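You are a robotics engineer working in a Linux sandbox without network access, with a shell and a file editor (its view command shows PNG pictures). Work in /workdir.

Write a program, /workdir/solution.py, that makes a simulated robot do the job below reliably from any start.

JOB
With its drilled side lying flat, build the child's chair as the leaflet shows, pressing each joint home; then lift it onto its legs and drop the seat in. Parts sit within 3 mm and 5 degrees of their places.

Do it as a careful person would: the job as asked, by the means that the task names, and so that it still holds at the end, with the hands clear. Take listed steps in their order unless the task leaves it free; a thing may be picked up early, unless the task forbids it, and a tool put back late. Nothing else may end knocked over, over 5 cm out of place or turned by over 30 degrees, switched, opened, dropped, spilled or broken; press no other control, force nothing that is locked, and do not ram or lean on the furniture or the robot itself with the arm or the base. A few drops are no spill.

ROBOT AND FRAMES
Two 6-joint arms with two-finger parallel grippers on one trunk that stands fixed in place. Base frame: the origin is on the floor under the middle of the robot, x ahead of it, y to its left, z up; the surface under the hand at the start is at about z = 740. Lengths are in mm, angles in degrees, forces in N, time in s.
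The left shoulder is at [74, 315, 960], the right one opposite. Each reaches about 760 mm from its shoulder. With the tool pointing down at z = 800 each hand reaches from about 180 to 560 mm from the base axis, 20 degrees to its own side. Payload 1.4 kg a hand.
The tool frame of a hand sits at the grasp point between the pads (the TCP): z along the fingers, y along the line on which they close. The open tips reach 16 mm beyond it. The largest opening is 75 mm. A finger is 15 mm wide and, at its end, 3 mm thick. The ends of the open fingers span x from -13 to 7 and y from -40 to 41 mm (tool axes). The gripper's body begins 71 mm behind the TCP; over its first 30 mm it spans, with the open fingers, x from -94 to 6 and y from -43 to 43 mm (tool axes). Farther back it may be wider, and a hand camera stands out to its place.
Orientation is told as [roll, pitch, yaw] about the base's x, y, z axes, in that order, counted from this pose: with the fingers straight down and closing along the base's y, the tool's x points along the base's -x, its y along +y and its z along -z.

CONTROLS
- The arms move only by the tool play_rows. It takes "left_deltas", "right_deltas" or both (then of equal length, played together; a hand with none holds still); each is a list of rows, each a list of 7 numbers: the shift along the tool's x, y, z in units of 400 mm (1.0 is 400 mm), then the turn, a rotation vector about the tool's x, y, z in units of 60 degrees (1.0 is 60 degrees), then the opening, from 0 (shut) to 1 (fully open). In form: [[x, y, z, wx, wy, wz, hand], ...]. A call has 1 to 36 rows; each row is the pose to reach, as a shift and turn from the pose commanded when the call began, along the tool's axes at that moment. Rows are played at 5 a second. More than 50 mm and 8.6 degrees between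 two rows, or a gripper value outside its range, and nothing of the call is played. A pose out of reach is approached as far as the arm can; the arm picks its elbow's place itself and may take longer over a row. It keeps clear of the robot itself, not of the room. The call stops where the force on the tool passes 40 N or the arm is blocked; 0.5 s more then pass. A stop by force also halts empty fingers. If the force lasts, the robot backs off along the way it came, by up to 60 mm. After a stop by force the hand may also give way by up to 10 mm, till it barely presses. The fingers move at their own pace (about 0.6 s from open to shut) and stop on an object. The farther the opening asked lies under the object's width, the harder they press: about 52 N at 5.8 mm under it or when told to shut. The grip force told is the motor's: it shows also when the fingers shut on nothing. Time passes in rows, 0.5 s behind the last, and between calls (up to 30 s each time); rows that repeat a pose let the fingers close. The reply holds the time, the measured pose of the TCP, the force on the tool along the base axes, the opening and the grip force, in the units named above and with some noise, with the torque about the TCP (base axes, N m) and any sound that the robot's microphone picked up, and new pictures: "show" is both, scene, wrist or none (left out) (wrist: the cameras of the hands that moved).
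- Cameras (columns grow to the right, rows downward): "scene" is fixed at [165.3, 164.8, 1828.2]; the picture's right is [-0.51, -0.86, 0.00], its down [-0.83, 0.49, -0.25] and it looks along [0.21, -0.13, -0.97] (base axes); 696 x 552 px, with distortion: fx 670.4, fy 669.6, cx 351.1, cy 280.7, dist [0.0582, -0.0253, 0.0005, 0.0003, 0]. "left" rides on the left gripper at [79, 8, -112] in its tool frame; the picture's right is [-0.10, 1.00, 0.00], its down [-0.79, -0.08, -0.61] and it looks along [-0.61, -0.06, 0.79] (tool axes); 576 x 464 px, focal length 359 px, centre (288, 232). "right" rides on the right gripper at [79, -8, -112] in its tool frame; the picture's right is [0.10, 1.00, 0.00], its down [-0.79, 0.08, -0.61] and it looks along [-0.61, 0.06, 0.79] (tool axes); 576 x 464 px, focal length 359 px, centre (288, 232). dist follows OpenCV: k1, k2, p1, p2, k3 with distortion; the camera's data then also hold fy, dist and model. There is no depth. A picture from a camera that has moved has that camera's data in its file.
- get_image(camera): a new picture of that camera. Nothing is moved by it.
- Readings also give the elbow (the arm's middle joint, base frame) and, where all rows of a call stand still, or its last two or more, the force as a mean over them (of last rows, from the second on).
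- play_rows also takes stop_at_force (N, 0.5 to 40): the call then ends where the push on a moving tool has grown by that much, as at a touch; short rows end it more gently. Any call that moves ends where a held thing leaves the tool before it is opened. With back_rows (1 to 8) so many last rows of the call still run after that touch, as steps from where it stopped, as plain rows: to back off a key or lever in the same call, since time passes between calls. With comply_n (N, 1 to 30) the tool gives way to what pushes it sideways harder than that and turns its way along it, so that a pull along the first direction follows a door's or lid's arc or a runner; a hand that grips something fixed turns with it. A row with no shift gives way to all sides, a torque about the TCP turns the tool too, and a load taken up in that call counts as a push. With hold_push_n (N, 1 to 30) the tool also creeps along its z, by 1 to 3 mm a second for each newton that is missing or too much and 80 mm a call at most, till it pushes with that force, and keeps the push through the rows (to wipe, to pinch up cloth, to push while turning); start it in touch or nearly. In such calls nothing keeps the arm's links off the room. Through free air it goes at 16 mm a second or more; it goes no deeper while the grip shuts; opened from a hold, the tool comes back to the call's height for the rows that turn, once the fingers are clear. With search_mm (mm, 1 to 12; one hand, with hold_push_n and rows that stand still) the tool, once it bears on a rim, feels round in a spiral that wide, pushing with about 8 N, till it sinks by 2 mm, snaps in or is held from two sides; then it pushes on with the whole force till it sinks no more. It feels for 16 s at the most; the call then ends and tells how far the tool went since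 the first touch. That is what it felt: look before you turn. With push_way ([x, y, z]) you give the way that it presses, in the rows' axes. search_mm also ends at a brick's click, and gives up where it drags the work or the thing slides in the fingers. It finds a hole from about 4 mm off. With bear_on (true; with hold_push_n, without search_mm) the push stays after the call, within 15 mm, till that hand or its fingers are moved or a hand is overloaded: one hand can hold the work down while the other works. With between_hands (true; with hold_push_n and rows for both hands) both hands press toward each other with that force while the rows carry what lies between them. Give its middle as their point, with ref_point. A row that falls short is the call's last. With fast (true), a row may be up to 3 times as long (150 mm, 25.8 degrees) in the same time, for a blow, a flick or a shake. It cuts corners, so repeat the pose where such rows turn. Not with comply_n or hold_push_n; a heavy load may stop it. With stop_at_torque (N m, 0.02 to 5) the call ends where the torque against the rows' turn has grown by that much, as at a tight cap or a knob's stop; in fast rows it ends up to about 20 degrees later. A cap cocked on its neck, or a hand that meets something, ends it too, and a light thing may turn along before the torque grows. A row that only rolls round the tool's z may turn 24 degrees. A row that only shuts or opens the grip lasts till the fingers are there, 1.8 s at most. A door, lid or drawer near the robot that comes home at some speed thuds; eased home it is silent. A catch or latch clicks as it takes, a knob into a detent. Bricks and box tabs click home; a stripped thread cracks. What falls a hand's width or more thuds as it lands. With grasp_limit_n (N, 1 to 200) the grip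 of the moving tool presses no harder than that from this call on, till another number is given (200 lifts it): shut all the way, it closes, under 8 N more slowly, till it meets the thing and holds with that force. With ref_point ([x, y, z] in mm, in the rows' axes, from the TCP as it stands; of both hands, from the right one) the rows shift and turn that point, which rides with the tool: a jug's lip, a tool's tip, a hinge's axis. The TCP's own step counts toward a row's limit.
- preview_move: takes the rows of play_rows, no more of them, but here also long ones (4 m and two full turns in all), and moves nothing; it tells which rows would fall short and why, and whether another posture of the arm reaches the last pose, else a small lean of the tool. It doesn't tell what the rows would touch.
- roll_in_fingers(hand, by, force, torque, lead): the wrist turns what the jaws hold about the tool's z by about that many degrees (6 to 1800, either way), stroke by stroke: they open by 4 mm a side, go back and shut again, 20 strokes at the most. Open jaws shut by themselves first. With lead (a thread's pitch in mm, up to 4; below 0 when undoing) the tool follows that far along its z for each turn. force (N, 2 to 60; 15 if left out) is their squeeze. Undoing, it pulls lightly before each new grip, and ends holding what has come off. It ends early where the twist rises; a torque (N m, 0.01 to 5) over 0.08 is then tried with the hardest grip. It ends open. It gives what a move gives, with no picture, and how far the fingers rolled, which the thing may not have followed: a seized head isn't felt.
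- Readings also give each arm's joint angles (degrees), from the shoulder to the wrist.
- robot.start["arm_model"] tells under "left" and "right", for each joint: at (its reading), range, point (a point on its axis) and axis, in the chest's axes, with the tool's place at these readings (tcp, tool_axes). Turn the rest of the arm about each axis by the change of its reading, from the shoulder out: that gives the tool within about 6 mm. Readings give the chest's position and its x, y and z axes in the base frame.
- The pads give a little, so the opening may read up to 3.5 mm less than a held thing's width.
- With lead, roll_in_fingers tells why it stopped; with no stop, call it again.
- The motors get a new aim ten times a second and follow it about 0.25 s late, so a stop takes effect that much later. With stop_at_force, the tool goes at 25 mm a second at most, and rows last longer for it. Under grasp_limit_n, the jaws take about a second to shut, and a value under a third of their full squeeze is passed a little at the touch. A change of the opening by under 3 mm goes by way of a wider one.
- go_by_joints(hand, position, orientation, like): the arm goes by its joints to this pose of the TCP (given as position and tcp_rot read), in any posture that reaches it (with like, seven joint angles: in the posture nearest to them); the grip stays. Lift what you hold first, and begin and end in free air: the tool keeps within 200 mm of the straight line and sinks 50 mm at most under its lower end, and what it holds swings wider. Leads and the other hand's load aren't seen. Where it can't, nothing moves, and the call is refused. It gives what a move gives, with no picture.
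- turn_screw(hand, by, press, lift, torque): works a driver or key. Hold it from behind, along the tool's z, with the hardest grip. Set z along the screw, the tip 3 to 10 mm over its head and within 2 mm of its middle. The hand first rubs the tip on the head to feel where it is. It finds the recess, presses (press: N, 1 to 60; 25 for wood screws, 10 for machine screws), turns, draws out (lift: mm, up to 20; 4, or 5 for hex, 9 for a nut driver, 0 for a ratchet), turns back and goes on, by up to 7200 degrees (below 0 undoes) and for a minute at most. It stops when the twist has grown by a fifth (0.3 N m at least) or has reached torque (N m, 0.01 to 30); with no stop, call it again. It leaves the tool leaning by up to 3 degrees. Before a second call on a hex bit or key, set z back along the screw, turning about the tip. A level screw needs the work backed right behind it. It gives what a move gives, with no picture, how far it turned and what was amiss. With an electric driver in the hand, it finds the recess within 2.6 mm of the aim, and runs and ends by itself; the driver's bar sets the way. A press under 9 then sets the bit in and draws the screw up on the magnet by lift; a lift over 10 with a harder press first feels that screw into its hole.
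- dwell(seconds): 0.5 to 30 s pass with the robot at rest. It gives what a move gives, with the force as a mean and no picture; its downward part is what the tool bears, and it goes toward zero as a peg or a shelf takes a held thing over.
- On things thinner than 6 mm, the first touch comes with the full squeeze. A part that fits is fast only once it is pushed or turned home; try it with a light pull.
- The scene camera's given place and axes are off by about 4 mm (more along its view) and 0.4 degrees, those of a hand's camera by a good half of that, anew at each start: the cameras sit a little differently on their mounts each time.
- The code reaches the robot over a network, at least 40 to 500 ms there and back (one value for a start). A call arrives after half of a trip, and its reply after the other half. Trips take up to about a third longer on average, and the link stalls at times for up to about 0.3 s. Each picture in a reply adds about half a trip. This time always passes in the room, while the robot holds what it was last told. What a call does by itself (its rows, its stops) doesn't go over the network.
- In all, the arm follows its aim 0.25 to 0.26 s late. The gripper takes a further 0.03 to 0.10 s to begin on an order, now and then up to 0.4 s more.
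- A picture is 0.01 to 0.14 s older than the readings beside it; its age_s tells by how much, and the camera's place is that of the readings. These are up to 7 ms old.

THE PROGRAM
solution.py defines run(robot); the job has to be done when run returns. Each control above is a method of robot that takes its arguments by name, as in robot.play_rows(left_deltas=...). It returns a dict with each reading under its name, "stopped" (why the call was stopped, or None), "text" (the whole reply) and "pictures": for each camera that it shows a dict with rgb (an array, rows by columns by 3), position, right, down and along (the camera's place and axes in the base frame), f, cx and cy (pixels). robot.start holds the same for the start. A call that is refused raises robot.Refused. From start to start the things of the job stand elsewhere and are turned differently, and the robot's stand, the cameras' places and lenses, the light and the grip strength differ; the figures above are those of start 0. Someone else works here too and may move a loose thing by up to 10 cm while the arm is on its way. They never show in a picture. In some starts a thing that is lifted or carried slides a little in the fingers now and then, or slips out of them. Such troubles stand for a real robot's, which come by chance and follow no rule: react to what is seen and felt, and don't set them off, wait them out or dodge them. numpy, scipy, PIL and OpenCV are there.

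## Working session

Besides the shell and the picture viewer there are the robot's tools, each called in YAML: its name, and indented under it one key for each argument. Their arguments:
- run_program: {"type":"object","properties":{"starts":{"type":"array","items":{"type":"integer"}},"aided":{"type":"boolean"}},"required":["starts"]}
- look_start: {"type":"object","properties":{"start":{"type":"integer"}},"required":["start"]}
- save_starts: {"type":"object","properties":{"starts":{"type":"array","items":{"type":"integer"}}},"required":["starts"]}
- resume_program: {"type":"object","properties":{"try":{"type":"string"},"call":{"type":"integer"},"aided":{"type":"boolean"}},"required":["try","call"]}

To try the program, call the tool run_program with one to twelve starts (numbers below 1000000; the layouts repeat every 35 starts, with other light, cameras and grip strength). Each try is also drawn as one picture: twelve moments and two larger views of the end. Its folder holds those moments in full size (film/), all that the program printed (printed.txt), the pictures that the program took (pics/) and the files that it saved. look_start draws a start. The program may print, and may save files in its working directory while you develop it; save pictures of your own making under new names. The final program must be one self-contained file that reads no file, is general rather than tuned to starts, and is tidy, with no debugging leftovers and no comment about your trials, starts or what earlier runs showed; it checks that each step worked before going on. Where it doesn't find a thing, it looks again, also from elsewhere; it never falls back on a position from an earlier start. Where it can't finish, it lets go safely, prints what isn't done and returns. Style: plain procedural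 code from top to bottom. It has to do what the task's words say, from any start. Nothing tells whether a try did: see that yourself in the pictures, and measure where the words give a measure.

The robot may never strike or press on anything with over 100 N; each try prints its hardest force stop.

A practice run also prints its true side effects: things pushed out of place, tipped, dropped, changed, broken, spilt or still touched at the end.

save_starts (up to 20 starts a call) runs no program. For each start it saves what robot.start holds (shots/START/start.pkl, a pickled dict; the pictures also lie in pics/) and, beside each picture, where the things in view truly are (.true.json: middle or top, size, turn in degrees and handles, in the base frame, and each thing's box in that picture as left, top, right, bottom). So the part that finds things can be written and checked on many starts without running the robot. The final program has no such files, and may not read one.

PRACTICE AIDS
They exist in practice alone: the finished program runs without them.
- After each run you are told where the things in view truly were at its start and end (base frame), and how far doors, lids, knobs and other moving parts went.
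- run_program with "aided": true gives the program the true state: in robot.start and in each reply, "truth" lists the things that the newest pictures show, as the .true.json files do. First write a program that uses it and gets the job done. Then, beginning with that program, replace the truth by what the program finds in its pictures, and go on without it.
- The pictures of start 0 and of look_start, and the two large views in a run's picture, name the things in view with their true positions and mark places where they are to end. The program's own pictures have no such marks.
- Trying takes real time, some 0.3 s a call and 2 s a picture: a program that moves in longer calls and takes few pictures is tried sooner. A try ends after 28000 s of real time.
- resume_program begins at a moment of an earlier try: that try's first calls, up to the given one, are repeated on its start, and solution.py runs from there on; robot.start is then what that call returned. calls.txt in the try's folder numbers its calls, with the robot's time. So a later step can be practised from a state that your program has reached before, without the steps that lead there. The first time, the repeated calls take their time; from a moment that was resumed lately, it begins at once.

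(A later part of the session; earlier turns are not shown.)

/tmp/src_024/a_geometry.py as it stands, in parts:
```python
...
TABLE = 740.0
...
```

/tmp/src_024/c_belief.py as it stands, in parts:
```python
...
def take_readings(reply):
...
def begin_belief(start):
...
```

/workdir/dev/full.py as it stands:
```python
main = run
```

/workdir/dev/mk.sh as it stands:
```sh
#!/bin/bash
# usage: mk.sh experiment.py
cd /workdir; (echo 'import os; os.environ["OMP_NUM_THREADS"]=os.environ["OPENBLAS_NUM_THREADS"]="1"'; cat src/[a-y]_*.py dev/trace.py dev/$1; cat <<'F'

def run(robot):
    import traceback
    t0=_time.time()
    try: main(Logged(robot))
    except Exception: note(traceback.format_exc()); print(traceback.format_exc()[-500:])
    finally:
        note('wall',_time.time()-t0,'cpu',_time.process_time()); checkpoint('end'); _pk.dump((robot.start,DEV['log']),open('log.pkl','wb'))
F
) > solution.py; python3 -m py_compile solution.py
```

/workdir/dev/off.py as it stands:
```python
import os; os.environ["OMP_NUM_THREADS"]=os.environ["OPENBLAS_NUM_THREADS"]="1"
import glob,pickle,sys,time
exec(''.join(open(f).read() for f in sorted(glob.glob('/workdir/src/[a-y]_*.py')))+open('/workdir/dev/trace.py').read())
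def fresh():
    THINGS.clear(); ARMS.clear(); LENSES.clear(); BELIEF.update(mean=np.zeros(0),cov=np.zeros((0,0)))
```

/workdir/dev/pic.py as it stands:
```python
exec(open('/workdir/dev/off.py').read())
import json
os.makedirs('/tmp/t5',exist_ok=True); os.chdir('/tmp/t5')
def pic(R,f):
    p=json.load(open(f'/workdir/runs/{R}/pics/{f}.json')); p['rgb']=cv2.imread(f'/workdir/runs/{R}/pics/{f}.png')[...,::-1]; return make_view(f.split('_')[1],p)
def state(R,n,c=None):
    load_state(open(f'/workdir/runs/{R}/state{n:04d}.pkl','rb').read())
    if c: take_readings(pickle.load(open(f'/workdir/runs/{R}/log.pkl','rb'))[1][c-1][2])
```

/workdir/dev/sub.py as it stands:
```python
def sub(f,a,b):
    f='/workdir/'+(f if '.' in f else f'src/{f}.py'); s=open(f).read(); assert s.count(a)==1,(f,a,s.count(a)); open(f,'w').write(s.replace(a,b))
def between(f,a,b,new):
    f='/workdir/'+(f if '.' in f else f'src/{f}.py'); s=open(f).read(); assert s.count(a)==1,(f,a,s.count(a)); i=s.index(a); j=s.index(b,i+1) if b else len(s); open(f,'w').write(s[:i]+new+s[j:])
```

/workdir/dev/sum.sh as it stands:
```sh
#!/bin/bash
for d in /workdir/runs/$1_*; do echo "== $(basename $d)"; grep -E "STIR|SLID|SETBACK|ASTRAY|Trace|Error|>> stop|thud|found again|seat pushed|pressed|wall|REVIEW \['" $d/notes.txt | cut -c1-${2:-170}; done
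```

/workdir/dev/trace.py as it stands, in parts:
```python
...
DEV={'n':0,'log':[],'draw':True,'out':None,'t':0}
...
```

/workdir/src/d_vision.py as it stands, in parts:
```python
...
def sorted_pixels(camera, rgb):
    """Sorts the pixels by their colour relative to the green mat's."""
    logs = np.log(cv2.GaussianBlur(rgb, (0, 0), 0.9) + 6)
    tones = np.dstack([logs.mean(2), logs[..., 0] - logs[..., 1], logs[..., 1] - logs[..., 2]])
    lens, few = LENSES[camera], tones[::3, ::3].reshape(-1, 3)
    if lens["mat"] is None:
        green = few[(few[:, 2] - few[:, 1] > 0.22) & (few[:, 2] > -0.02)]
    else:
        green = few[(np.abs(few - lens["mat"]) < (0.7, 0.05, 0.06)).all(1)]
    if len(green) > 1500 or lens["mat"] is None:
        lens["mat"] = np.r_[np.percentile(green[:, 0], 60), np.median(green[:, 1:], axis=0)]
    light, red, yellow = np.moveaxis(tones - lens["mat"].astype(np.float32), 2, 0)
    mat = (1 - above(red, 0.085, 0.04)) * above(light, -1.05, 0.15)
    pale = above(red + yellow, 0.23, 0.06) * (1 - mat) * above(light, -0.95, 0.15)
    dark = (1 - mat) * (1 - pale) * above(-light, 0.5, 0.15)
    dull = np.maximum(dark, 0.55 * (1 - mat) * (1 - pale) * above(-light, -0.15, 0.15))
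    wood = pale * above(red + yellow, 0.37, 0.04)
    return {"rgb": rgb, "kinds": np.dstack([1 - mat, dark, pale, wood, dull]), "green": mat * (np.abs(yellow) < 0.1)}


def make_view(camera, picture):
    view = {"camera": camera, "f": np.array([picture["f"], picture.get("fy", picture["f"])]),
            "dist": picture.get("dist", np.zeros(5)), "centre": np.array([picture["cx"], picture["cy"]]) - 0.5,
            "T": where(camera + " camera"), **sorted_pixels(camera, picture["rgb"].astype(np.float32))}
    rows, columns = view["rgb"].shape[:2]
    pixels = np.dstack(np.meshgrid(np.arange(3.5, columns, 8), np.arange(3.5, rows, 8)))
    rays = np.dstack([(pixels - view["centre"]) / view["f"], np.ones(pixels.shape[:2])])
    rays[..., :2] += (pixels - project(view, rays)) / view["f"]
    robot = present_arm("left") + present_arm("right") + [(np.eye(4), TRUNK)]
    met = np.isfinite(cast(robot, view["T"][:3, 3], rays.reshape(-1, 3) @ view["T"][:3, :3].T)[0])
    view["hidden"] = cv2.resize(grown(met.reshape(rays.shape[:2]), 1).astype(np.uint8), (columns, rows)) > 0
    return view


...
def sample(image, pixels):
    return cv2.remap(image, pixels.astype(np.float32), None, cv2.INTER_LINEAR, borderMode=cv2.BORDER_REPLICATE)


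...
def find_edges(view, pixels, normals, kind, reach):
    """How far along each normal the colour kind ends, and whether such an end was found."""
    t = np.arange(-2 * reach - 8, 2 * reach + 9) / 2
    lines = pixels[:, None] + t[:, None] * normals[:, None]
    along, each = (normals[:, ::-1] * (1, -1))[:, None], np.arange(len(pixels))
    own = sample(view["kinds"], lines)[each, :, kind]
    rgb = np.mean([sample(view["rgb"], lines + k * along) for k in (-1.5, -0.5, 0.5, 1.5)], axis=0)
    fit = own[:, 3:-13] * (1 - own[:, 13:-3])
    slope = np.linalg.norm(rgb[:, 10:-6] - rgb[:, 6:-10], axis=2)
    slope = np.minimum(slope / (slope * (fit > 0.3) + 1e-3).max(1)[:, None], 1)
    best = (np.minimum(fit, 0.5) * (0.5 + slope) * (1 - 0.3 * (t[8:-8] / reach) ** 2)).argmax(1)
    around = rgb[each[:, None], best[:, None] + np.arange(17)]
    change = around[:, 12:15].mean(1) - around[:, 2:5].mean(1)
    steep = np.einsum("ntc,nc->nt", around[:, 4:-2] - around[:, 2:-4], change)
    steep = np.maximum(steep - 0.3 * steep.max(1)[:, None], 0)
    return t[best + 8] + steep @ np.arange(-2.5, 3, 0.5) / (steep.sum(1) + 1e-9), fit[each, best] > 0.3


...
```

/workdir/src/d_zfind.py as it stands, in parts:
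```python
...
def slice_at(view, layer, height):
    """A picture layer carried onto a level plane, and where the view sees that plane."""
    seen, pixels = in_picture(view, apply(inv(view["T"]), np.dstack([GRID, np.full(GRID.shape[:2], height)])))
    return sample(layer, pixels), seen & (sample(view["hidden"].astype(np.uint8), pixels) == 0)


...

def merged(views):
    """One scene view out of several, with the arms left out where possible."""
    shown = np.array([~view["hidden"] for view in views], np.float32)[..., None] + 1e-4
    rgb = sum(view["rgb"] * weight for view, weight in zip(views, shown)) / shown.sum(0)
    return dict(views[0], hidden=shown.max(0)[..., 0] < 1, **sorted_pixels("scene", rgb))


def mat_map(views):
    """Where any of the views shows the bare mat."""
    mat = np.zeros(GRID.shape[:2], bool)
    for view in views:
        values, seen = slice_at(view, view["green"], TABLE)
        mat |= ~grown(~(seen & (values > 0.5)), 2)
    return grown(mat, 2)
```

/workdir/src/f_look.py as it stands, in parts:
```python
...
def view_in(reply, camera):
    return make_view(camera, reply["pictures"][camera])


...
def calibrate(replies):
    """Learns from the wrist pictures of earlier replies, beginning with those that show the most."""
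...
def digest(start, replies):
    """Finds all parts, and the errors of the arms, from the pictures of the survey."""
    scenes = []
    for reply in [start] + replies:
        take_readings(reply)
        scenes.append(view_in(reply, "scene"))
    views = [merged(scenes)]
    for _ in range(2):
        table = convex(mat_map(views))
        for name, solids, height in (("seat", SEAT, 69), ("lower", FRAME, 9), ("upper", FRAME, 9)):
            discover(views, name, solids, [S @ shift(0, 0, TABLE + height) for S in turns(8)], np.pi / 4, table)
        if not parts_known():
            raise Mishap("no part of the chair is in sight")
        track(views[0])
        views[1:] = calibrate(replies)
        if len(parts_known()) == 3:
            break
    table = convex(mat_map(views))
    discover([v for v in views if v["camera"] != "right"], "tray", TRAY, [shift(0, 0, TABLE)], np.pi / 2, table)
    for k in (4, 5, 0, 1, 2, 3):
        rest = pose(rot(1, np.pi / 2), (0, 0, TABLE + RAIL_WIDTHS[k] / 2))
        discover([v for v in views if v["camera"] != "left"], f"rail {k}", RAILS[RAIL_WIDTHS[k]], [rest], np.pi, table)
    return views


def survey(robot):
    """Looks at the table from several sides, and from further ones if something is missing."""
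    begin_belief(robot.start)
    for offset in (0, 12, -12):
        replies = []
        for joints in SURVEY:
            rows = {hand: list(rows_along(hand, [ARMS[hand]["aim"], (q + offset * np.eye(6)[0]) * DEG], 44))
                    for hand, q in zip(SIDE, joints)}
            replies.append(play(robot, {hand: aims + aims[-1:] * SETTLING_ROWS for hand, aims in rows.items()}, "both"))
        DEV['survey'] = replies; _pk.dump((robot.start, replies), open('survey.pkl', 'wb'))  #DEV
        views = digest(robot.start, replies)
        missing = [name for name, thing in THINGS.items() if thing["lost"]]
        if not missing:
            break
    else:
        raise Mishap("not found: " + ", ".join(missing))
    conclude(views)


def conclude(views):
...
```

```bash
cd /workdir && for d in runs/025_*; do echo "== $d $(ls $d | wc -l) $(ls $d/pics | wc -l)"; tail -2 $d/notes.txt 2>/dev/null | cut -c1-160; tail -3 $d/printed.txt | cut -c1-200; done; ls -la --time-style=full-iso runs/025_start36 | cut -c24-; free -m; ps aux --sort=-%cpu | head -5 | cut -c1-200; dmesg 2>/dev/null | tail -5
```

```text
== runs/025_start36 22 54
[44s c8]   view 17 right 0 
[44s c8]     cand tray [491.76 226.68 740.  ] 0.0 1.33 38516.98 0.9
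== runs/025_start37 5 54
[44s c8]     cand upper [371.44 270.82 749.  ] -178.24 0.62 2610.83 0.31
[44s c8]     cand upper [369.42 270.3  749.  ] -178.36 0.74 2639.36 0.32
== runs/025_start38 22 54
[44s c8]   view 17 right 0 
[44s c8]     cand tray [590.1  279.39 740.  ] 0.0 1.31 19599.92 0.88
== runs/025_start39 22 54
[42s c8]     cand rail 4 [ 387.1  -513.11  764.  ] 178.65 1.13 15997.21 0.7
[42s c8]     cand rail 4 [ 346.42 -437.65  764.  ] 1.31 1.11 21366.2 0.64
== runs/025_start40 5 54
[42s c8]     cand upper [399.46 171.89 749.  ] 0.13 1.25 6700.7 0.8
[42s c8]     cand upper [343.78 171.66 749.  ] -179.36 0.7 2598.67 0.31
== runs/025_start41 22 54
[40s c8]   view 17 right 0 
[40s c8]     cand tray [591.1  328.42 740.  ] -0.6 1.26 22879.43 0.91
== runs/025_start44 22 54
[40s c8]   view 16 left 0 
[40s c8]   view 17 right 0 
== runs/025_start45 22 54
[42s c8]     cand rail 4 [ 436.87 -552.78  764.  ] 2.55 1.18 17818.45 0.84
[42s c8]     cand rail 5 [ 436.03 -552.8   764.  ] 2.37 1.18 17762.75 0.84
== runs/025_start46 22 54
[43s c8]   view 16 left 0 
[43s c8]   view 17 right 0 
== runs/025_start47 5 54
[43s c8]     cand upper [438.87 222.13 749.  ] -178.82 0.66 1763.69 0.26
[43s c8]     cand upper [440.16 222.   749.  ] -179.32 0.74 1762.69 0.26
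== runs/025_start50 22 54
[44s c8]     cand rail 4 [ 436.91 -436.02  764.  ] -0.55 1.22 18066.14 0.66
[44s c8]     cand rail 4 [ 406.92 -533.8   764.  ] 4.31 1.12 18404.16 0.82
== runs/025_start55 5 54
[40s c8]     cand upper [ 301.13 -167.28  749.  ] 92.57 0.47 -1171.24 -0.18
[40s c8]     cand upper [ 271.82 -169.21  749.  ] 86.76 0.41 -875.87 -0.17

nt     4096 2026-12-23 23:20:39.583412402 +0000 .
nt     4096 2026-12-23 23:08:58.539443885 +0000 ..
nt     4096 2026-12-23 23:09:12.207443272 +0000 .link
nt     2503 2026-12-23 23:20:50.739411901 +0000 notes.txt
nt     4096 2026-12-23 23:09:12.191443272 +0000 pics
nt        0 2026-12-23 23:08:24.628120536 +0000 printed.txt
nt   113758 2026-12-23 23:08:24.059769509 +0000 solution.py
nt 24857261 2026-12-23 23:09:12.911443240 +0000 survey.pkl
nt    84551 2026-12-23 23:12:22.119434743 +0000 v001_scene.jpg
nt    74865 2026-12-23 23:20:34.991412608 +0000 v002_left.jpg
nt    74226 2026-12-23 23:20:35.318038019 +0000 v003_left.jpg
nt    72305 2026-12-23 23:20:35.647412579 +0000 v004_left.jpg
nt    69868 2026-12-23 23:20:37.285507203 +0000 v005_right.jpg
nt    70210 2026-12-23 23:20:37.699412487 +0000 v006_right.jpg
nt    61746 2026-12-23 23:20:37.975412474 +0000 v007_right.jpg
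nt    62144 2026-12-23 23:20:38.323412459 +0000 v008_right.jpg
nt    55097 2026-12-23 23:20:38.551412449 +0000 v009_right.jpg
nt    60006 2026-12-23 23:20:38.739412440 +0000 v010_right.jpg
nt    65785 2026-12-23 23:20:39.123412423 +0000 v011_left.jpg
nt    61713 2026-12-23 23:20:39.283412416 +0000 v012_left.jpg
nt    52278 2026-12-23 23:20:39.366919612 +0000 v013_right.jpg
nt    59385 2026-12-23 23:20:39.456033050 +0000 v014_left.jpg
nt    62526 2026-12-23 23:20:39.495412406 +0000 v015_left.jpg
nt    66432 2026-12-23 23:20:39.544948756 +0000 v016_left.jpg
nt    62599 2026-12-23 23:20:39.587624635 +0000 v017_right.jpg
               total        used        free      shared  buff/cache   available
Mem:            3984         373        3362          13         478        3611
Swap:              0           0           0
USER       PID %CPU %MEM    VSZ   RSS TTY      STAT START   TIME COMMAND
agent    11810  5.8  0.0   5816  3092 ?        S    23:21   0:00 bash /dev/fd/3
root         1  0.4  0.3  67704 14628 ?        S<Ll 13:15   2:39 /process_api --firecracker-init --addr 0.0.0.0:2024 --max-ws-buffer-size 32768 --block-local-connections --log-vsock-port 5002 --contro
root      8529  0.4  0.0      0     0 ?        I    23:20   0:00 [kworker/0:2-events]
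```

```bash
cd /workdir && grep -h wall runs/024_*/notes.txt; cat > /tmp/d11.py <<'F'
exec(open('/workdir/dev/pic.py').read())
import resource
st,rep=pickle.load(open('/workdir/runs/025_start36/survey.pkl','rb'))
print(resource.getrusage(0).ru_maxrss/1e3)
t=time.time(); DEV['draw']=False
begin_belief(st); v=digest(st,rep); conclude(v)
print(resource.getrusage(0).ru_maxrss/1e3,time.time()-t,{k:(a.dtype,a.shape) for k,a in v[1].items() if hasattr(a,'dtype')})
F
python3 /tmp/d11.py
```

```text
[2212s c570] wall 3141.34 cpu 521.44
[657s c211] wall 959.97 cpu 194.48
[2068s c577] wall 2883.54 cpu 295.97
[574s c105] wall 820.23 cpu 260.44
[1802s c515] wall 2420.88 cpu 260.22
[2143s c573] wall 3343.64 cpu 543.45
[1503s c496] wall 2201.18 cpu 249.62
[562s c180] wall 828.2 cpu 149.31
112.592
470.76 52.53787302970886 {'f': (dtype('float64'), (2,)), 'dist': (dtype('float64'), (5,)), 'centre': (dtype('float64'), (2,)), 'T': (dtype('float64'), (4, 4)), 'rgb': (dtype('float32'), (464, 576, 3)), 'kinds': (dtype('float32'), (464, 576, 5)), 'green': (dtype('float32'), (464, 576)), 'hidden': (dtype('bool'), (464, 576))}
```

```bash
cd /workdir && cat > /tmp/ed.py <<'F'
exec(open('/workdir/dev/sub.py').read())
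sub('d_vision','cv2.GaussianBlur(rgb, (0, 0), 0.9)','cv2.GaussianBlur(rgb.astype(np.float32), (0, 0), 0.9)')
sub('d_vision','"green": mat * (np.abs(yellow) < 0.1)}','"green": (mat > 0.5) & (np.abs(yellow) < 0.1)}')
sub('d_vision','picture["rgb"].astype(np.float32))}','picture["rgb"])}')
sub('d_vision','''    rgb = np.mean([sample(view["rgb"], lines + k * along) for k in (-1.5, -0.5, 0.5, 1.5)], axis=0)
''','''    rgb = view["rgb"].astype(np.float32)
    rgb = np.mean([sample(rgb, lines + k * along) for k in (-1.5, -0.5, 0.5, 1.5)], axis=0)
''')
sub('d_zfind','slice_at(view, view["green"], TABLE)','slice_at(view, view["green"].astype(np.float32), TABLE)')
between('d_zfind','def merged(views):','def mat_map','''def merged_scene(replies):
    """One scene view out of those of several replies, with the arms left out where possible."""
    rgb = weight = 0
    for reply in replies:
        take_readings(reply)
        view = make_view("scene", reply["pictures"]["scene"])
        shown = ~view["hidden"][..., None] + np.float32(1e-4)
        rgb, weight = rgb + shown * view["rgb"], weight + shown
    return dict(view, hidden=weight[..., 0] < 1, **sorted_pixels("scene", rgb / weight))


''')
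sub('f_look','''    scenes = []
    for reply in [start] + replies:
        take_readings(reply)
        scenes.append(view_in(reply, "scene"))
    views = [merged(scenes)]
''','''    views = [merged_scene([start] + replies)]
''')
sub('f_look','''        views[1:] = calibrate(replies)
''','''        del views[1:]
        views += calibrate(replies)
''')
sub('f_look',"DEV['survey'] = replies; _pk","_pk")
F
python3 /tmp/ed.py; python3 /tmp/d11.py; rm -rf runs/025_*/survey.pkl
```

```text
113.256
282.936 57.912736654281616 {'f': (dtype('float64'), (2,)), 'dist': (dtype('float64'), (5,)), 'centre': (dtype('float64'), (2,)), 'T': (dtype('float64'), (4, 4)), 'rgb': (dtype('uint8'), (464, 576, 3)), 'kinds': (dtype('float32'), (464, 576, 5)), 'green': (dtype('bool'), (464, 576)), 'hidden': (dtype('bool'), (464, 576))}
```

```bash
cd /workdir && dev/mk.sh full.py
```

```text
(no output)
```

run_program:
  starts: [37,41,46,50,55,36,38,39,40,44]
  aided: true

```text
start 37: the program ran to its end; ended at 2061 s after 560 calls; force stops 0; side effects: none; picture: runs/026_start37/film.png
truly, at the start (base frame, mm): left side frame middle [413.0, 25.0, 749.0], turned -89.0 degrees; chair dowel middle [449.0, 378.0, 765.0], turned -90.0 degrees; chair dowel middle [449.0, 346.0, 765.0], turned -90.0 degrees; chair dowel middle [449.0, 314.0, 765.0], turned -90.0 degrees; chair dowel middle [449.0, 282.0, 765.0], turned -90.0 degrees; chair dowel middle [494.0, 378.0, 765.0], turned -90.0 degrees; chair dowel middle [494.0, 346.0, 765.0], turned -90.0 degrees; chair dowel middle [494.0, 314.0, 765.0], turned -90.0 degrees; chair dowel middle [494.0, 282.0, 765.0], turned -90.0 degrees; chair dowel middle [539.0, 378.0, 765.0], turned -90.0 degrees; chair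 dowel middle [539.0, 346.0, 765.0], turned -90.0 degrees; chair dowel middle [539.0, 314.0, 765.0], turned -90.0 degrees; chair dowel middle [539.0, 282.0, 765.0], turned -90.0 degrees; drop-in seat middle [575.0, -280.0, 797.0], turned -90.0 degrees; pine seat rail middle [383.0, -125.0, 758.0], turned -91.0 degrees; pine seat rail middle [309.0, -175.0, 758.0], turned -84.0 degrees
truly, at the end (base frame, mm): left side frame middle [446.0, 194.0, 940.0], turned 15.0 degrees; drop-in seat middle [475.0, 77.0, 928.0], turned -75.0 degrees; pine seat rail middle [384.0, 54.0, 912.0], turned -165.0 degrees; thin stretcher middle [384.0, 54.0, 825.0], turned -165.0 degrees; wide back rail middle [570.0, 104.0, 1025.0], turned -165.0 degrees; wide back rail middle [570.0, 104.0, 1108.0], turned -165.0 degrees; right side frame middle [508.0, -36.0, 940.0], turned 15.0 degrees
Setback: rail 0 is not where it was.
Setback: rail 3 is not where it was.
Setback: rail 4 is not where it was.
The chair stands, with its seat in.

start 41: the program ran to its end; ended at 1816 s after 540 calls; force stops 0; side effects: none; picture: runs/026_start41/film.png
truly, at the start (base frame, mm): left side frame middle [479.0, -2.0, 749.0], turned -89.0 degrees; chair dowel middle [549.0, 378.0, 765.0], turned -90.0 degrees; chair dowel middle [549.0, 346.0, 765.0], turned -90.0 degrees; chair dowel middle [549.0, 314.0, 765.0], turned -90.0 degrees; chair dowel middle [549.0, 282.0, 765.0], turned -90.0 degrees; chair dowel middle [594.0, 378.0, 765.0], turned -90.0 degrees; chair dowel middle [594.0, 346.0, 765.0], turned -90.0 degrees; chair dowel middle [594.0, 314.0, 765.0], turned -90.0 degrees; chair dowel middle [594.0, 282.0, 765.0], turned -90.0 degrees; chair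 dowel middle [639.0, 378.0, 765.0], turned -90.0 degrees; chair dowel middle [639.0, 346.0, 765.0], turned -90.0 degrees; chair dowel middle [639.0, 314.0, 765.0], turned -90.0 degrees; chair dowel middle [639.0, 282.0, 765.0], turned -90.0 degrees; drop-in seat middle [675.0, -280.0, 797.0], turned -90.0 degrees; pine seat rail middle [414.0, -154.0, 758.0], turned -90.0 degrees; pine seat rail middle [411.0, -199.0, 758.0], turned -85.0 degrees
truly, at the end (base frame, mm): left side frame middle [633.0, 437.0, 940.0], turned -15.0 degrees; drop-in seat middle [600.0, 322.0, 928.0], turned -104.0 degrees; thin stretcher middle [510.0, 346.0, 825.0], turned 165.0 degrees; wide back rail middle [696.0, 297.0, 1108.0], turned 165.0 degrees; wide back rail middle [696.0, 297.0, 1025.0], turned 165.0 degrees; right side frame middle [573.0, 206.0, 940.0], turned -15.0 degrees
Setback: rail 5 is not where it was.
Setback: seat is not where it was.
The chair stands, with its seat in.

start 46: the program ran to its end; ended at 1777 s after 506 calls; force stops 0; side effects: none; picture: runs/026_start46/film.png
truly, at the start (base frame, mm): left side frame middle [375.0, 37.0, 749.0], turned -90.0 degrees; chair dowel middle [449.0, 428.0, 765.0], turned -90.0 degrees; chair dowel middle [449.0, 396.0, 765.0], turned -90.0 degrees; chair dowel middle [449.0, 364.0, 765.0], turned -90.0 degrees; chair dowel middle [449.0, 332.0, 765.0], turned -90.0 degrees; chair dowel middle [494.0, 428.0, 765.0], turned -90.0 degrees; chair dowel middle [494.0, 396.0, 765.0], turned -90.0 degrees; chair dowel middle [494.0, 364.0, 765.0], turned -90.0 degrees; chair dowel middle [494.0, 332.0, 765.0], turned -90.0 degrees; chair dowel middle [539.0, 428.0, 765.0],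 turned -90.0 degrees; chair dowel middle [539.0, 396.0, 765.0], turned -90.0 degrees; chair dowel middle [539.0, 364.0, 765.0], turned -90.0 degrees; chair dowel middle [539.0, 332.0, 765.0], turned -90.0 degrees; drop-in seat middle [575.0, -230.0, 797.0], turned -90.0 degrees; pine seat rail middle [278.0, -109.0, 758.0], turned -89.0 degrees; pine seat rail middle [319.0, -161.0, 758.0], turned -91.0 degrees
truly, at the end (base frame, mm): left side frame middle [421.0, 238.0, 940.0], turned 15.0 degrees; drop-in seat middle [451.0, 122.0, 928.0], turned -75.0 degrees; pine seat rail middle [360.0, 98.0, 912.0], turned -165.0 degrees; thin stretcher middle [360.0, 98.0, 825.0], turned -165.0 degrees; wide back rail middle [545.0, 149.0, 1108.0], turned -165.0 degrees; wide back rail middle [545.0, 149.0, 1025.0], turned -165.0 degrees; right side frame middle [484.0, 9.0, 940.0], turned 15.0 degrees
The chair stands, with its seat in.

start 50: the program ran to its end; ended at 2239 s after 611 calls; force stops 0; side effects: none; picture: runs/026_start50/film.png
truly, at the start (base frame, mm): left side frame middle [519.0, -75.0, 749.0], turned -89.0 degrees; chair dowel middle [549.0, 278.0, 765.0], turned -90.0 degrees; chair dowel middle [549.0, 246.0, 765.0], turned -90.0 degrees; chair dowel middle [549.0, 214.0, 765.0], turned -90.0 degrees; chair dowel middle [549.0, 182.0, 765.0], turned -90.0 degrees; chair dowel middle [594.0, 278.0, 765.0], turned -90.0 degrees; chair dowel middle [594.0, 246.0, 765.0], turned -90.0 degrees; chair dowel middle [594.0, 214.0, 765.0], turned -90.0 degrees; chair dowel middle [594.0, 182.0, 765.0], turned -90.0 degrees; chair dowel middle [639.0, 278.0, 765.0], turned -90.0 degrees; chair dowel middle [639.0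, 246.0, 765.0], turned -90.0 degrees; chair dowel middle [639.0, 214.0, 765.0], turned -90.0 degrees; chair dowel middle [639.0, 182.0, 765.0], turned -90.0 degrees; drop-in seat middle [675.0, -380.0, 797.0], turned -90.0 degrees; pine seat rail middle [424.0, -239.0, 758.0], turned -98.0 degrees; pine seat rail middle [434.0, -307.0, 758.0], turned -96.0 degrees
truly, at the end (base frame, mm): left side frame middle [651.0, 17.0, 940.0], turned -51.0 degrees; drop-in seat middle [555.0, -53.0, 928.0], turned -142.0 degrees; pine seat rail middle [498.0, 18.0, 911.0], turned 129.0 degrees; thin stretcher middle [618.0, -132.0, 825.0], turned 129.0 degrees; thin stretcher middle [498.0, 18.0, 826.0], turned 129.0 degrees; wide back rail middle [618.0, -133.0, 1108.0], turned 129.0 degrees; wide back rail middle [618.0, -133.0, 1025.0], turned 129.0 degrees; right side frame middle [465.0, -131.0, 940.0], turned -51.0 degrees
Setback: the seat does not lie in its place.
Setback: the seat does not lie in its place.
Setback: the seat does not lie in its place.
Setback: no arm can take the seat to the chair.
Setback: no arm can take the seat to the chair.
Setback: no arm can take the seat to the chair.
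Not done: drop the seat in.

start 55: the program ran to its end; ended at 1831 s after 523 calls; force stops 0; side effects: none; picture: runs/026_start55/film.png
truly, at the start (base frame, mm): left side frame middle [413.0, -30.0, 749.0], turned -88.0 degrees; chair dowel middle [449.0, 328.0, 765.0], turned -90.0 degrees; chair dowel middle [449.0, 296.0, 765.0], turned -90.0 degrees; chair dowel middle [449.0, 264.0, 765.0], turned -90.0 degrees; chair dowel middle [449.0, 232.0, 765.0], turned -90.0 degrees; chair dowel middle [494.0, 328.0, 765.0], turned -90.0 degrees; chair dowel middle [494.0, 296.0, 765.0], turned -90.0 degrees; chair dowel middle [494.0, 264.0, 765.0], turned -90.0 degrees; chair dowel middle [494.0, 232.0, 765.0], turned -90.0 degrees; chair dowel middle [539.0, 328.0, 765.0], turned -90.0 degrees; chair dowel middle [539.0, 296.0, 765.0], turned -90.0 degrees; chair dowel middle [539.0, 264.0, 765.0], turned -90.0 degrees; chair dowel middle [539.0, 232.0, 765.0], turned -90.0 degrees; drop-in seat middle [575.0, -330.0, 797.0], turned -90.0 degrees; pine seat rail middle [295.0, -201.0, 758.0], turned -88.0 degrees; pine seat rail middle [283.0, -256.0, 758.0], turned -91.0 degrees
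truly, at the end (base frame, mm): left side frame middle [474.0, 398.0, 940.0], turned 0.0 degrees; drop-in seat middle [473.0, 278.0, 928.0], turned -89.0 degrees; thin stretcher middle [379.0, 278.0, 825.0], turned -180.0 degrees; wide back rail middle [571.0, 279.0, 1108.0], turned -180.0 degrees; wide back rail middle [571.0, 279.0, 1025.0], turned -180.0 degrees; right side frame middle [476.0, 159.0, 940.0], turned 0.0 degrees
Setback: the left arm finds no free way.
The chair stands, with its seat in.

start 36: the program ran to its end; ended at 1897 s after 513 calls; force stops 0; side effects: none; picture: runs/026_start36/film.png
truly, at the start (base frame, mm): left side frame middle [400.0, -78.0, 749.0], turned -91.0 degrees; chair dowel middle [449.0, 278.0, 765.0], turned -90.0 degrees; chair dowel middle [449.0, 246.0, 765.0], turned -90.0 degrees; chair dowel middle [449.0, 214.0, 765.0], turned -90.0 degrees; chair dowel middle [449.0, 182.0, 765.0], turned -90.0 degrees; chair dowel middle [494.0, 278.0, 765.0], turned -90.0 degrees; chair dowel middle [494.0, 246.0, 765.0], turned -90.0 degrees; chair dowel middle [494.0, 214.0, 765.0], turned -90.0 degrees; chair dowel middle [494.0, 182.0, 765.0], turned -90.0 degrees; chair dowel middle [539.0, 278.0, 765.0], turned -90.0 degrees; chair dowel middle [539.0, 246.0, 765.0], turned -90.0 degrees; chair dowel middle [539.0, 214.0, 765.0], turned -90.0 degrees; chair dowel middle [539.0, 182.0, 765.0], turned -90.0 degrees; drop-in seat middle [575.0, -380.0, 797.0], turned -90.0 degrees; pine seat rail middle [335.0, -237.0, 758.0], turned -96.0 degrees; pine seat rail middle [310.0, -303.0, 758.0], turned -85.0 degrees
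truly, at the end (base frame, mm): left side frame middle [390.0, 315.0, 940.0], turned 15.0 degrees; drop-in seat middle [419.0, 199.0, 928.0], turned -75.0 degrees; thin stretcher middle [329.0, 175.0, 825.0], turned -165.0 degrees; wide back rail middle [514.0, 226.0, 1025.0], turned -165.0 degrees; wide back rail middle [514.0, 226.0, 1108.0], turned -165.0 degrees; right side frame middle [453.0, 86.0, 940.0], turned 15.0 degrees
The chair stands, with its seat in.

start 38: the program ran to its end; ended at 2116 s after 516 calls; force stops 0; side effects: none; picture: runs/026_start38/film.png
truly, at the start (base frame, mm): left side frame middle [510.0, -42.0, 749.0], turned -95.0 degrees; chair dowel middle [549.0, 328.0, 765.0], turned -90.0 degrees; chair dowel middle [549.0, 296.0, 765.0], turned -90.0 degrees; chair dowel middle [549.0, 264.0, 765.0], turned -90.0 degrees; chair dowel middle [549.0, 232.0, 765.0], turned -90.0 degrees; chair dowel middle [594.0, 328.0, 765.0], turned -90.0 degrees; chair dowel middle [594.0, 296.0, 765.0], turned -90.0 degrees; chair dowel middle [594.0, 264.0, 765.0], turned -90.0 degrees; chair dowel middle [594.0, 232.0, 765.0], turned -90.0 degrees; chair dowel middle [639.0, 328.0, 765.0], turned -90.0 degrees; chair dowel middle [639.0, 296.0, 765.0], turned -90.0 degrees; chair dowel middle [639.0, 264.0, 765.0], turned -90.0 degrees; chair dowel middle [639.0, 232.0, 765.0], turned -90.0 degrees; drop-in seat middle [675.0, -330.0, 797.0], turned -90.0 degrees; pine seat rail middle [414.0, -204.0, 758.0], turned -90.0 degrees; pine seat rail middle [418.0, -255.0, 758.0], turned -93.0 degrees
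truly, at the end (base frame, mm): left side frame middle [335.0, 15.0, 752.0], turned 5.0 degrees; chair dowel middle [398.0, 27.0, 744.0], turned 177.0 degrees; drop-in seat middle [675.0, -330.0, 797.0], turned -90.0 degrees; pine seat rail middle [236.0, -18.0, 868.0], turned -175.0 degrees; pine seat rail middle [427.0, -1.0, 876.0], turned -175.0 degrees; thin stretcher middle [435.0, -88.0, 879.0], turned 5.0 degrees; thin stretcher middle [244.0, -105.0, 871.0], turned -176.0 degrees; wide back rail middle [410.0, 194.0, 870.0], turned -175.0 degrees; wide back rail middle [417.0, 111.0, 872.0], turned -175.0 degrees; right side frame middle [324.0, 22.0, 990.0], turned 5.0 degrees
Setback: dowel 6 is not where it was.
Setback: lower is not where it was.
Setback: lower is not where it was.
Setback: lower is not where it was.
Setback: lower is not where it was.
Setback: lower is not where it was.
Setback: lower is not where it was.
Not done: lift the chair onto its legs; drop the seat in.

start 39: the program ran to its end; ended at 1863 s after 515 calls; force stops 0; side effects: none; picture: runs/026_start39/film.png
truly, at the start (base frame, mm): left side frame middle [447.0, -108.0, 749.0], turned -93.0 degrees; chair dowel middle [499.0, 278.0, 765.0], turned -90.0 degrees; chair dowel middle [499.0, 246.0, 765.0], turned -90.0 degrees; chair dowel middle [499.0, 214.0, 765.0], turned -90.0 degrees; chair dowel middle [499.0, 182.0, 765.0], turned -90.0 degrees; chair dowel middle [544.0, 278.0, 765.0], turned -90.0 degrees; chair dowel middle [544.0, 246.0, 765.0], turned -90.0 degrees; chair dowel middle [544.0, 214.0, 765.0], turned -90.0 degrees; chair dowel middle [544.0, 182.0, 765.0], turned -90.0 degrees; chair dowel middle [589.0, 278.0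, 765.0], turned -90.0 degrees; chair dowel middle [589.0, 246.0, 765.0], turned -90.0 degrees; chair dowel middle [589.0, 214.0, 765.0], turned -90.0 degrees; chair dowel middle [589.0, 182.0, 765.0], turned -90.0 degrees; drop-in seat middle [625.0, -380.0, 797.0], turned -90.0 degrees; pine seat rail middle [369.0, -257.0, 758.0], turned -87.0 degrees; pine seat rail middle [376.0, -304.0, 758.0], turned -87.0 degrees
truly, at the end (base frame, mm): left side frame middle [353.0, 310.0, 940.0], turned 15.0 degrees; drop-in seat middle [383.0, 193.0, 928.0], turned -75.0 degrees; thin stretcher middle [292.0, 169.0, 825.0], turned -165.0 degrees; wide back rail middle [477.0, 220.0, 1025.0], turned -165.0 degrees; wide back rail middle [477.0, 220.0, 1108.0], turned -165.0 degrees; right side frame middle [416.0, 80.0, 940.0], turned 15.0 degrees
Setback: rail 2 is not where it was.
Setback: the right arm is held up on its way.
Setback: the right arm is held up on its way.
The chair stands, with its seat in.

start 40: the program ran to its end; ended at 1848 s after 534 calls; force stops 0; side effects: none; picture: runs/026_start40/film.png
truly, at the start (base frame, mm): left side frame middle [383.0, -93.0, 749.0], turned -84.0 degrees; chair dowel middle [449.0, 278.0, 765.0], turned -90.0 degrees; chair dowel middle [449.0, 246.0, 765.0], turned -90.0 degrees; chair dowel middle [449.0, 214.0, 765.0], turned -90.0 degrees; chair dowel middle [449.0, 182.0, 765.0], turned -90.0 degrees; chair dowel middle [494.0, 278.0, 765.0], turned -90.0 degrees; chair dowel middle [494.0, 246.0, 765.0], turned -90.0 degrees; chair dowel middle [494.0, 214.0, 765.0], turned -90.0 degrees; chair dowel middle [494.0, 182.0, 765.0], turned -90.0 degrees; chair dowel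 middle [539.0, 278.0, 765.0], turned -90.0 degrees; chair dowel middle [539.0, 246.0, 765.0], turned -90.0 degrees; chair dowel middle [539.0, 214.0, 765.0], turned -90.0 degrees; chair dowel middle [539.0, 182.0, 765.0], turned -90.0 degrees; drop-in seat middle [575.0, -380.0, 797.0], turned -90.0 degrees; pine seat rail middle [314.0, -254.0, 758.0], turned -90.0 degrees; pine seat rail middle [301.0, -298.0, 758.0], turned -94.0 degrees
truly, at the end (base frame, mm): left side frame middle [477.0, 361.0, 940.0], turned 0.0 degrees; drop-in seat middle [475.0, 242.0, 928.0], turned -90.0 degrees; thin stretcher middle [381.0, 242.0, 825.0], turned 180.0 degrees; wide back rail middle [573.0, 241.0, 1025.0], turned 180.0 degrees; wide back rail middle [573.0, 241.0, 1108.0], turned 180.0 degrees; right side frame middle [477.0, 123.0, 940.0], turned 0.0 degrees
The chair stands, with its seat in.

start 44: the program ran to its end; ended at 1744 s after 527 calls; force stops 0; side effects: none; picture: runs/026_start44/film.png
truly, at the start (base frame, mm): left side frame middle [468.0, -54.0, 749.0], turned -86.0 degrees; chair dowel middle [499.0, 328.0, 765.0], turned -90.0 degrees; chair dowel middle [499.0, 296.0, 765.0], turned -90.0 degrees; chair dowel middle [499.0, 264.0, 765.0], turned -90.0 degrees; chair dowel middle [499.0, 232.0, 765.0], turned -90.0 degrees; chair dowel middle [544.0, 328.0, 765.0], turned -90.0 degrees; chair dowel middle [544.0, 296.0, 765.0], turned -90.0 degrees; chair dowel middle [544.0, 264.0, 765.0], turned -90.0 degrees; chair dowel middle [544.0, 232.0, 765.0], turned -90.0 degrees; chair dowel middle [589.0, 328.0, 765.0], turned -90.0 degrees; chair dowel middle [589.0, 296.0, 765.0], turned -90.0 degrees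; chair dowel middle [589.0, 264.0, 765.0], turned -90.0 degrees; chair dowel middle [589.0, 232.0, 765.0], turned -90.0 degrees; drop-in seat middle [625.0, -330.0, 797.0], turned -90.0 degrees; pine seat rail middle [364.0, -204.0, 758.0], turned -90.0 degrees; pine seat rail middle [373.0, -262.0, 758.0], turned -88.0 degrees
truly, at the end (base frame, mm): left side frame middle [562.0, 383.0, 940.0], turned -15.0 degrees; drop-in seat middle [528.0, 269.0, 928.0], turned -104.0 degrees; pine seat rail middle [439.0, 292.0, 912.0], turned 165.0 degrees; thin stretcher middle [438.0, 292.0, 825.0], turned 165.0 degrees; wide back rail middle [625.0, 243.0, 1025.0], turned 165.0 degrees; wide back rail middle [625.0, 243.0, 1108.0], turned 165.0 degrees; right side frame middle [501.0, 153.0, 940.0], turned -15.0 degrees
The chair stands, with its seat in.
```

```bash
cd /workdir; dev/sum.sh 026 150 | grep -v -E "pressed|wall"
```

```text
== 026_start36
[162s c34] STIR
[1361s c377] STIR
[1419s c393] STIR
[1892s c512] seat pushed 0.96 [-0.29 -0.87 -0.32 -0.11 -0.13  0.02] |seat T[419, 199, 928] y-75 t0 d[-2.2 -2.2 10.6] |lower T[390, 315, 940] y15 t90 d
== 026_start37
[225s c55] STIR
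[315s c83] STIR
[386s c106] SETBACK fit_rail (0,) rail 0 is not where it was
[390s c107] REVIEW ['rail 0']
[410s c111] found again rail 0 True [ 309.35 -173.18  758.04] [ 309.4  -173.06  758.  ] |rail 0 T[309, -175, 758] y-84 t90 d[ 0.4  1.9 -0. ]
[555s c151] SLID rail 1
[760s c210] SETBACK fit_rail (3,) rail 3 is not where it was
[760s c210] REVIEW ['rail 3']
[780s c214] found again rail 3 True [ 314.29 -235.32  748.93] [ 279.85 -313.88  749.  ] |rail 3 T[281, -315, 749] y-92 t90 d[-1.2  1.1 -0. ]
[1145s c311] SETBACK fit_rail (4,) rail 4 is not where it was
[1149s c312] REVIEW ['rail 4']
[1166s c316] found again rail 4 True [ 346.4  -493.47  763.93] [ 346.3  -493.94  763.97] |rail 4 T[348, -494, 764] y136 t90 d[-1.7  0.1 -0. ]
[1396s c385] STIR
[1582s c442] STIR
[2054s c559] seat pushed 0.99 [ 0.03 -1.29 -0.44  0.01 -0.02 -0.13] |seat T[475, 77, 928] y-75 t0 d[ 0.7  2.3 10.5] |lower T[446, 194, 940] y15 t90 d[
== 026_start38
[158s c33] STIR
[209s c48] STIR
[263s c64] STIR
[461s c124] SLID rail 0
[1085s c298] SLID dowel 6
[1105s c305]    >> heard: thud
[1131s c312] SETBACK fit_dowel (5, True) dowel 6 is not where it was
[1134s c314] REVIEW ['lower']
[1162s c318] found again lower True [375.46 -29.15 749.05] [375.65 -28.96 748.99] |lower T[380, -28, 749] y-91 t0 d[-4.3 -1.  -0. ]
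[1206s c329] STIR
[1319s c361] SLID dowel 8
[1333s c365] SLID dowel 8
[1342s c369]    >> heard: thud
[1768s c481] SETBACK stand_up () lower is not where it was
[1768s c481] REVIEW ['lower']
[1788s c485] found again lower True [320.24  20.76 749.02] [328.98  14.3  749.02] |lower T[335, 15, 752] y5 t3 d[-6.  -0.7 -3. ]
[1828s c487] SETBACK stand_up () lower is not where it was
[1828s c487] REVIEW ['lower']
[1848s c491] found again lower True [319.75  20.88 749.04] [329.72  15.13 749.05] |lower T[335, 15, 752] y5 t3 d[-5.3  0.1 -3. ]
[1889s c493] SETBACK stand_up () lower is not where it was
[1889s c493] REVIEW ['lower']
[1909s c497] found again lower False [319.13  21.25 749.07] [323.36  17.14 749.06] |lower T[335, 15, 752] y5 t3 d[-11.6   2.1  -2.9]
[1926s c499] found again lower True [319.13  21.25 749.07] [326.66  16.78 749.09] |lower T[335, 15, 752] y5 t3 d[-8.3  1.8 -2.9]
[1966s c501] SETBACK stand_up () lower is not where it was
[1966s c501] REVIEW ['seat', 'lower']
[1988s c505] found again lower True [318.63  21.37 749.11] [327.73  18.43 749.14] |lower T[335, 15, 752] y5 t3 d[-7.3  3.4 -2.9]
[2011s c508] found again seat True [ 667.7  -331.97  808.93] [ 668.65 -331.3   808.99] |seat T[675, -330, 797] y-90 t0 d[-6.3 -1.3 12. ]
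[2046s c509] SETBACK stand_up () lower is not where it was
[2046s c509] REVIEW ['lower']
[2068s c513] found again lower True [318.28  21.21 749.16] [328.63  14.81 749.15] |lower T[335, 15, 752] y5 t3 d[-6.4 -0.2 -2.8]
[2108s c515] SETBACK stand_up () lower is not where it was
== 026_start39
[188s c45] STIR
[245s c62] STIR
[372s c103] SLID dowel 5
[380s c105] STIR
[609s c169] SETBACK fit_rail (2,) rail 2 is not where it was
[609s c169] REVIEW ['rail 2']
[626s c173] found again rail 2 True [ 373.91 -351.34  749.  ] [ 444.48 -291.46  749.  ] |rail 2 T[440, -295, 749] y-86 t90 d[4.5 3.5 0. ]
[868s c233] NOT SLID rail 5
[1299s c362] STIR
[1780s c492] SETBACK drop_seat_in () the right arm is held up on its way
[1806s c502] SETBACK drop_seat_in () the right arm is held up on its way
[1857s c514] seat pushed 0.98 [-0.03 -0.07 -0.81 -0.18 -0.25 -0.16] |seat T[383, 193, 928] y-75 t0 d[ 1.7  4.6 10.3] |lower T[353, 310, 940] y15 t90 d
== 026_start40
[160s c35] STIR
[215s c52] STIR
[1395s c403] STIR
[1448s c418] STIR
[1842s c533] seat pushed 0.98 [ 0.32  0.41 -0.64  0.09 -0.19 -0.09] |seat T[475, 242, 928] y-90 t0 d[ 2.1 -2.  10.5] |lower T[477, 361, 940] y0 t90 d[
== 026_start41
[142s c32] STIR
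[212s c58] STIR
[670s c207] REVIEW ['rail 4']
[692s c212] found again rail 4 True [ 435.36 -456.3   763.93] [ 434.32 -456.37  764.  ] |-
[864s c257] SETBACK fit_rail (5,) rail 5 is not where it was
[867s c258] REVIEW ['rail 4', 'rail 5']
[884s c262] found again rail 4 True [ 434.88 -456.44  763.94] [ 434.44 -456.19  764.  ] |-
[896s c264] found again rail 5 True [ 304.92 -373.    763.95] [ 304.45 -371.84  764.  ] |rail 5 T[311, -369, 764] y164 t90 d[-6.6 -2.8  0. ]
[1128s c334] STIR
[1676s c500] SETBACK drop_seat_in () seat is not where it was
[1678s c501] REVIEW ['seat']
[1704s c506] found again seat True [ 670.06 -284.43  809.07] [ 669.94 -284.36  808.99] |seat T[675, -280, 797] y-90 t0 d[-5.1 -4.4 12. ]
[1810s c539] seat pushed 0.97 [-1.25  0.28 -0.22 -0.03  0.09  0.59] |seat T[600, 322, 928] y-104 t0 d[-3.6 -3.  10.9] |lower T[633, 437, 940] y-15 t90
== 026_start44
[151s c35]    >> stopped in row 12 (left hand): the arm was blocked; the commanded pose is now the measured one
[188s c49] STIR
[239s c65] STIR
[1145s c353] STIR
[1338s c415] STIR
[1740s c526] seat pushed 0.98 [-1.08  0.01 -0.68 -0.03 -0.03  0.72] |seat T[528, 269, 928] y-104 t0 d[ 2.8 10.2 10.5] |lower T[562, 383, 940] y-15 t90
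== 026_start46
[985s c283] SLID rail 4
[1086s c316] STIR
[1141s c332] STIR
[1499s c443]    >> stopped in row 13 (right hand): the arm was blocked (hand on something outside); the commanded pose is now the measured one
[1772s c505] seat pushed 0.95 [-0.03 -1.34 -0.62  0.01 -0.2   0.04] |seat T[451, 122, 928] y-75 t0 d[-3.1 -3.7 10.6] |lower T[421, 238, 940] y15 t90 d
== 026_start50
[285s c71] STIR
[1320s c362] NOT SLID dowel 7
[1477s c409] NOT SLID dowel 10
[2011s c554] seat pushed 0.95 [-3.52 -0.6   1.1  -0.36  0.36 -0.74] |seat T[532, -39, 928] y-136 t0 d[ 6.3  1.2 12.3] |lower T[620, 41, 940] y-45 t90 
[2038s c560] seat pushed 0.99 [-2.74 -0.42  1.14 -0.34  0.46 -0.55] |seat T[535, -41, 928] y-137 t0 d[ 7.1  0.7 12.4] |lower T[625, 38, 940] y-46 t90 
[2061s c566] seat pushed 0.98 [-3.26 -0.76  1.46 -0.41  0.35 -0.59] |seat T[538, -42, 928] y-138 t0 d[ 6.5  0.3 12.7] |lower T[629, 35, 940] y-47 t90 
[2061s c566] SETBACK drop_seat_in () the seat does not lie in its place
[2099s c575] seat pushed 0.94 [-3.41 -0.4  -0.22  0.19 -0.01 -0.89] |seat T[542, -45, 928] y-139 t0 d[ 6.6  1.1 11.1] |lower T[635, 31, 940] y-48 t90 
[2125s c581] seat pushed 0.99 [-3.01 -0.14 -0.22 -0.06 -0.   -0.86] |seat T[546, -47, 928] y-140 t0 d[ 7.1  0.5 11.1] |lower T[640, 27, 940] y-49 t90 
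[2149s c587] seat pushed 0.96 [-3.3  -0.33  0.48 -0.2   0.18 -0.76] |seat T[549, -49, 928] y-141 t0 d[ 7.1  0.5 11.8] |lower T[644, 23, 940] y-50 t90 
[2149s c587] SETBACK drop_seat_in () the seat does not lie in its place
[2180s c595] seat pushed 0.93 [-3.41  0.07 -0.33 -0.05 -0.03 -0.89] |seat T[549, -50, 928] y-141 t0 d[ 7.3  0.8 10.9] |lower T[644, 23, 940] y-50 t90 
[2205s c601] seat pushed 0.92 [-3.07  0.05 -0.05 -0.09  0.08 -0.73] |seat T[552, -52, 928] y-142 t0 d[ 7.4  0.9 11.2] |lower T[648, 20, 940] y-51 t90 
[2229s c607] seat pushed 0.93 [-3.24 -0.06  0.02 -0.21  0.   -0.73] |seat T[555, -53, 928] y-142 t0 d[ 6.5  0.8 11.3] |lower T[651, 17, 940] y-51 t90 
[2229s c607] SETBACK drop_seat_in () the seat does not lie in its place
[2236s c609] SETBACK drop_seat_in () no arm can take the seat to the chair
[2236s c610] SETBACK drop_seat_in () no arm can take the seat to the chair
[2236s c611] SETBACK drop_seat_in () no arm can take the seat to the chair
== 026_start55
[104s c19] STIR
[197s c49] STIR
[248s c66] STIR
[1314s c390] STIR
[1525s c452] SETBACK stand_up () the left arm finds no free way
[1826s c522] seat pushed 0.98 [-0.22 -0.3  -0.29 -0.   -0.05 -0.07] |seat T[473, 278, 928] y-89 t0 d[ 2.1 -0.  10.8] |lower T[474, 398, 940] y0 t90 d[
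```

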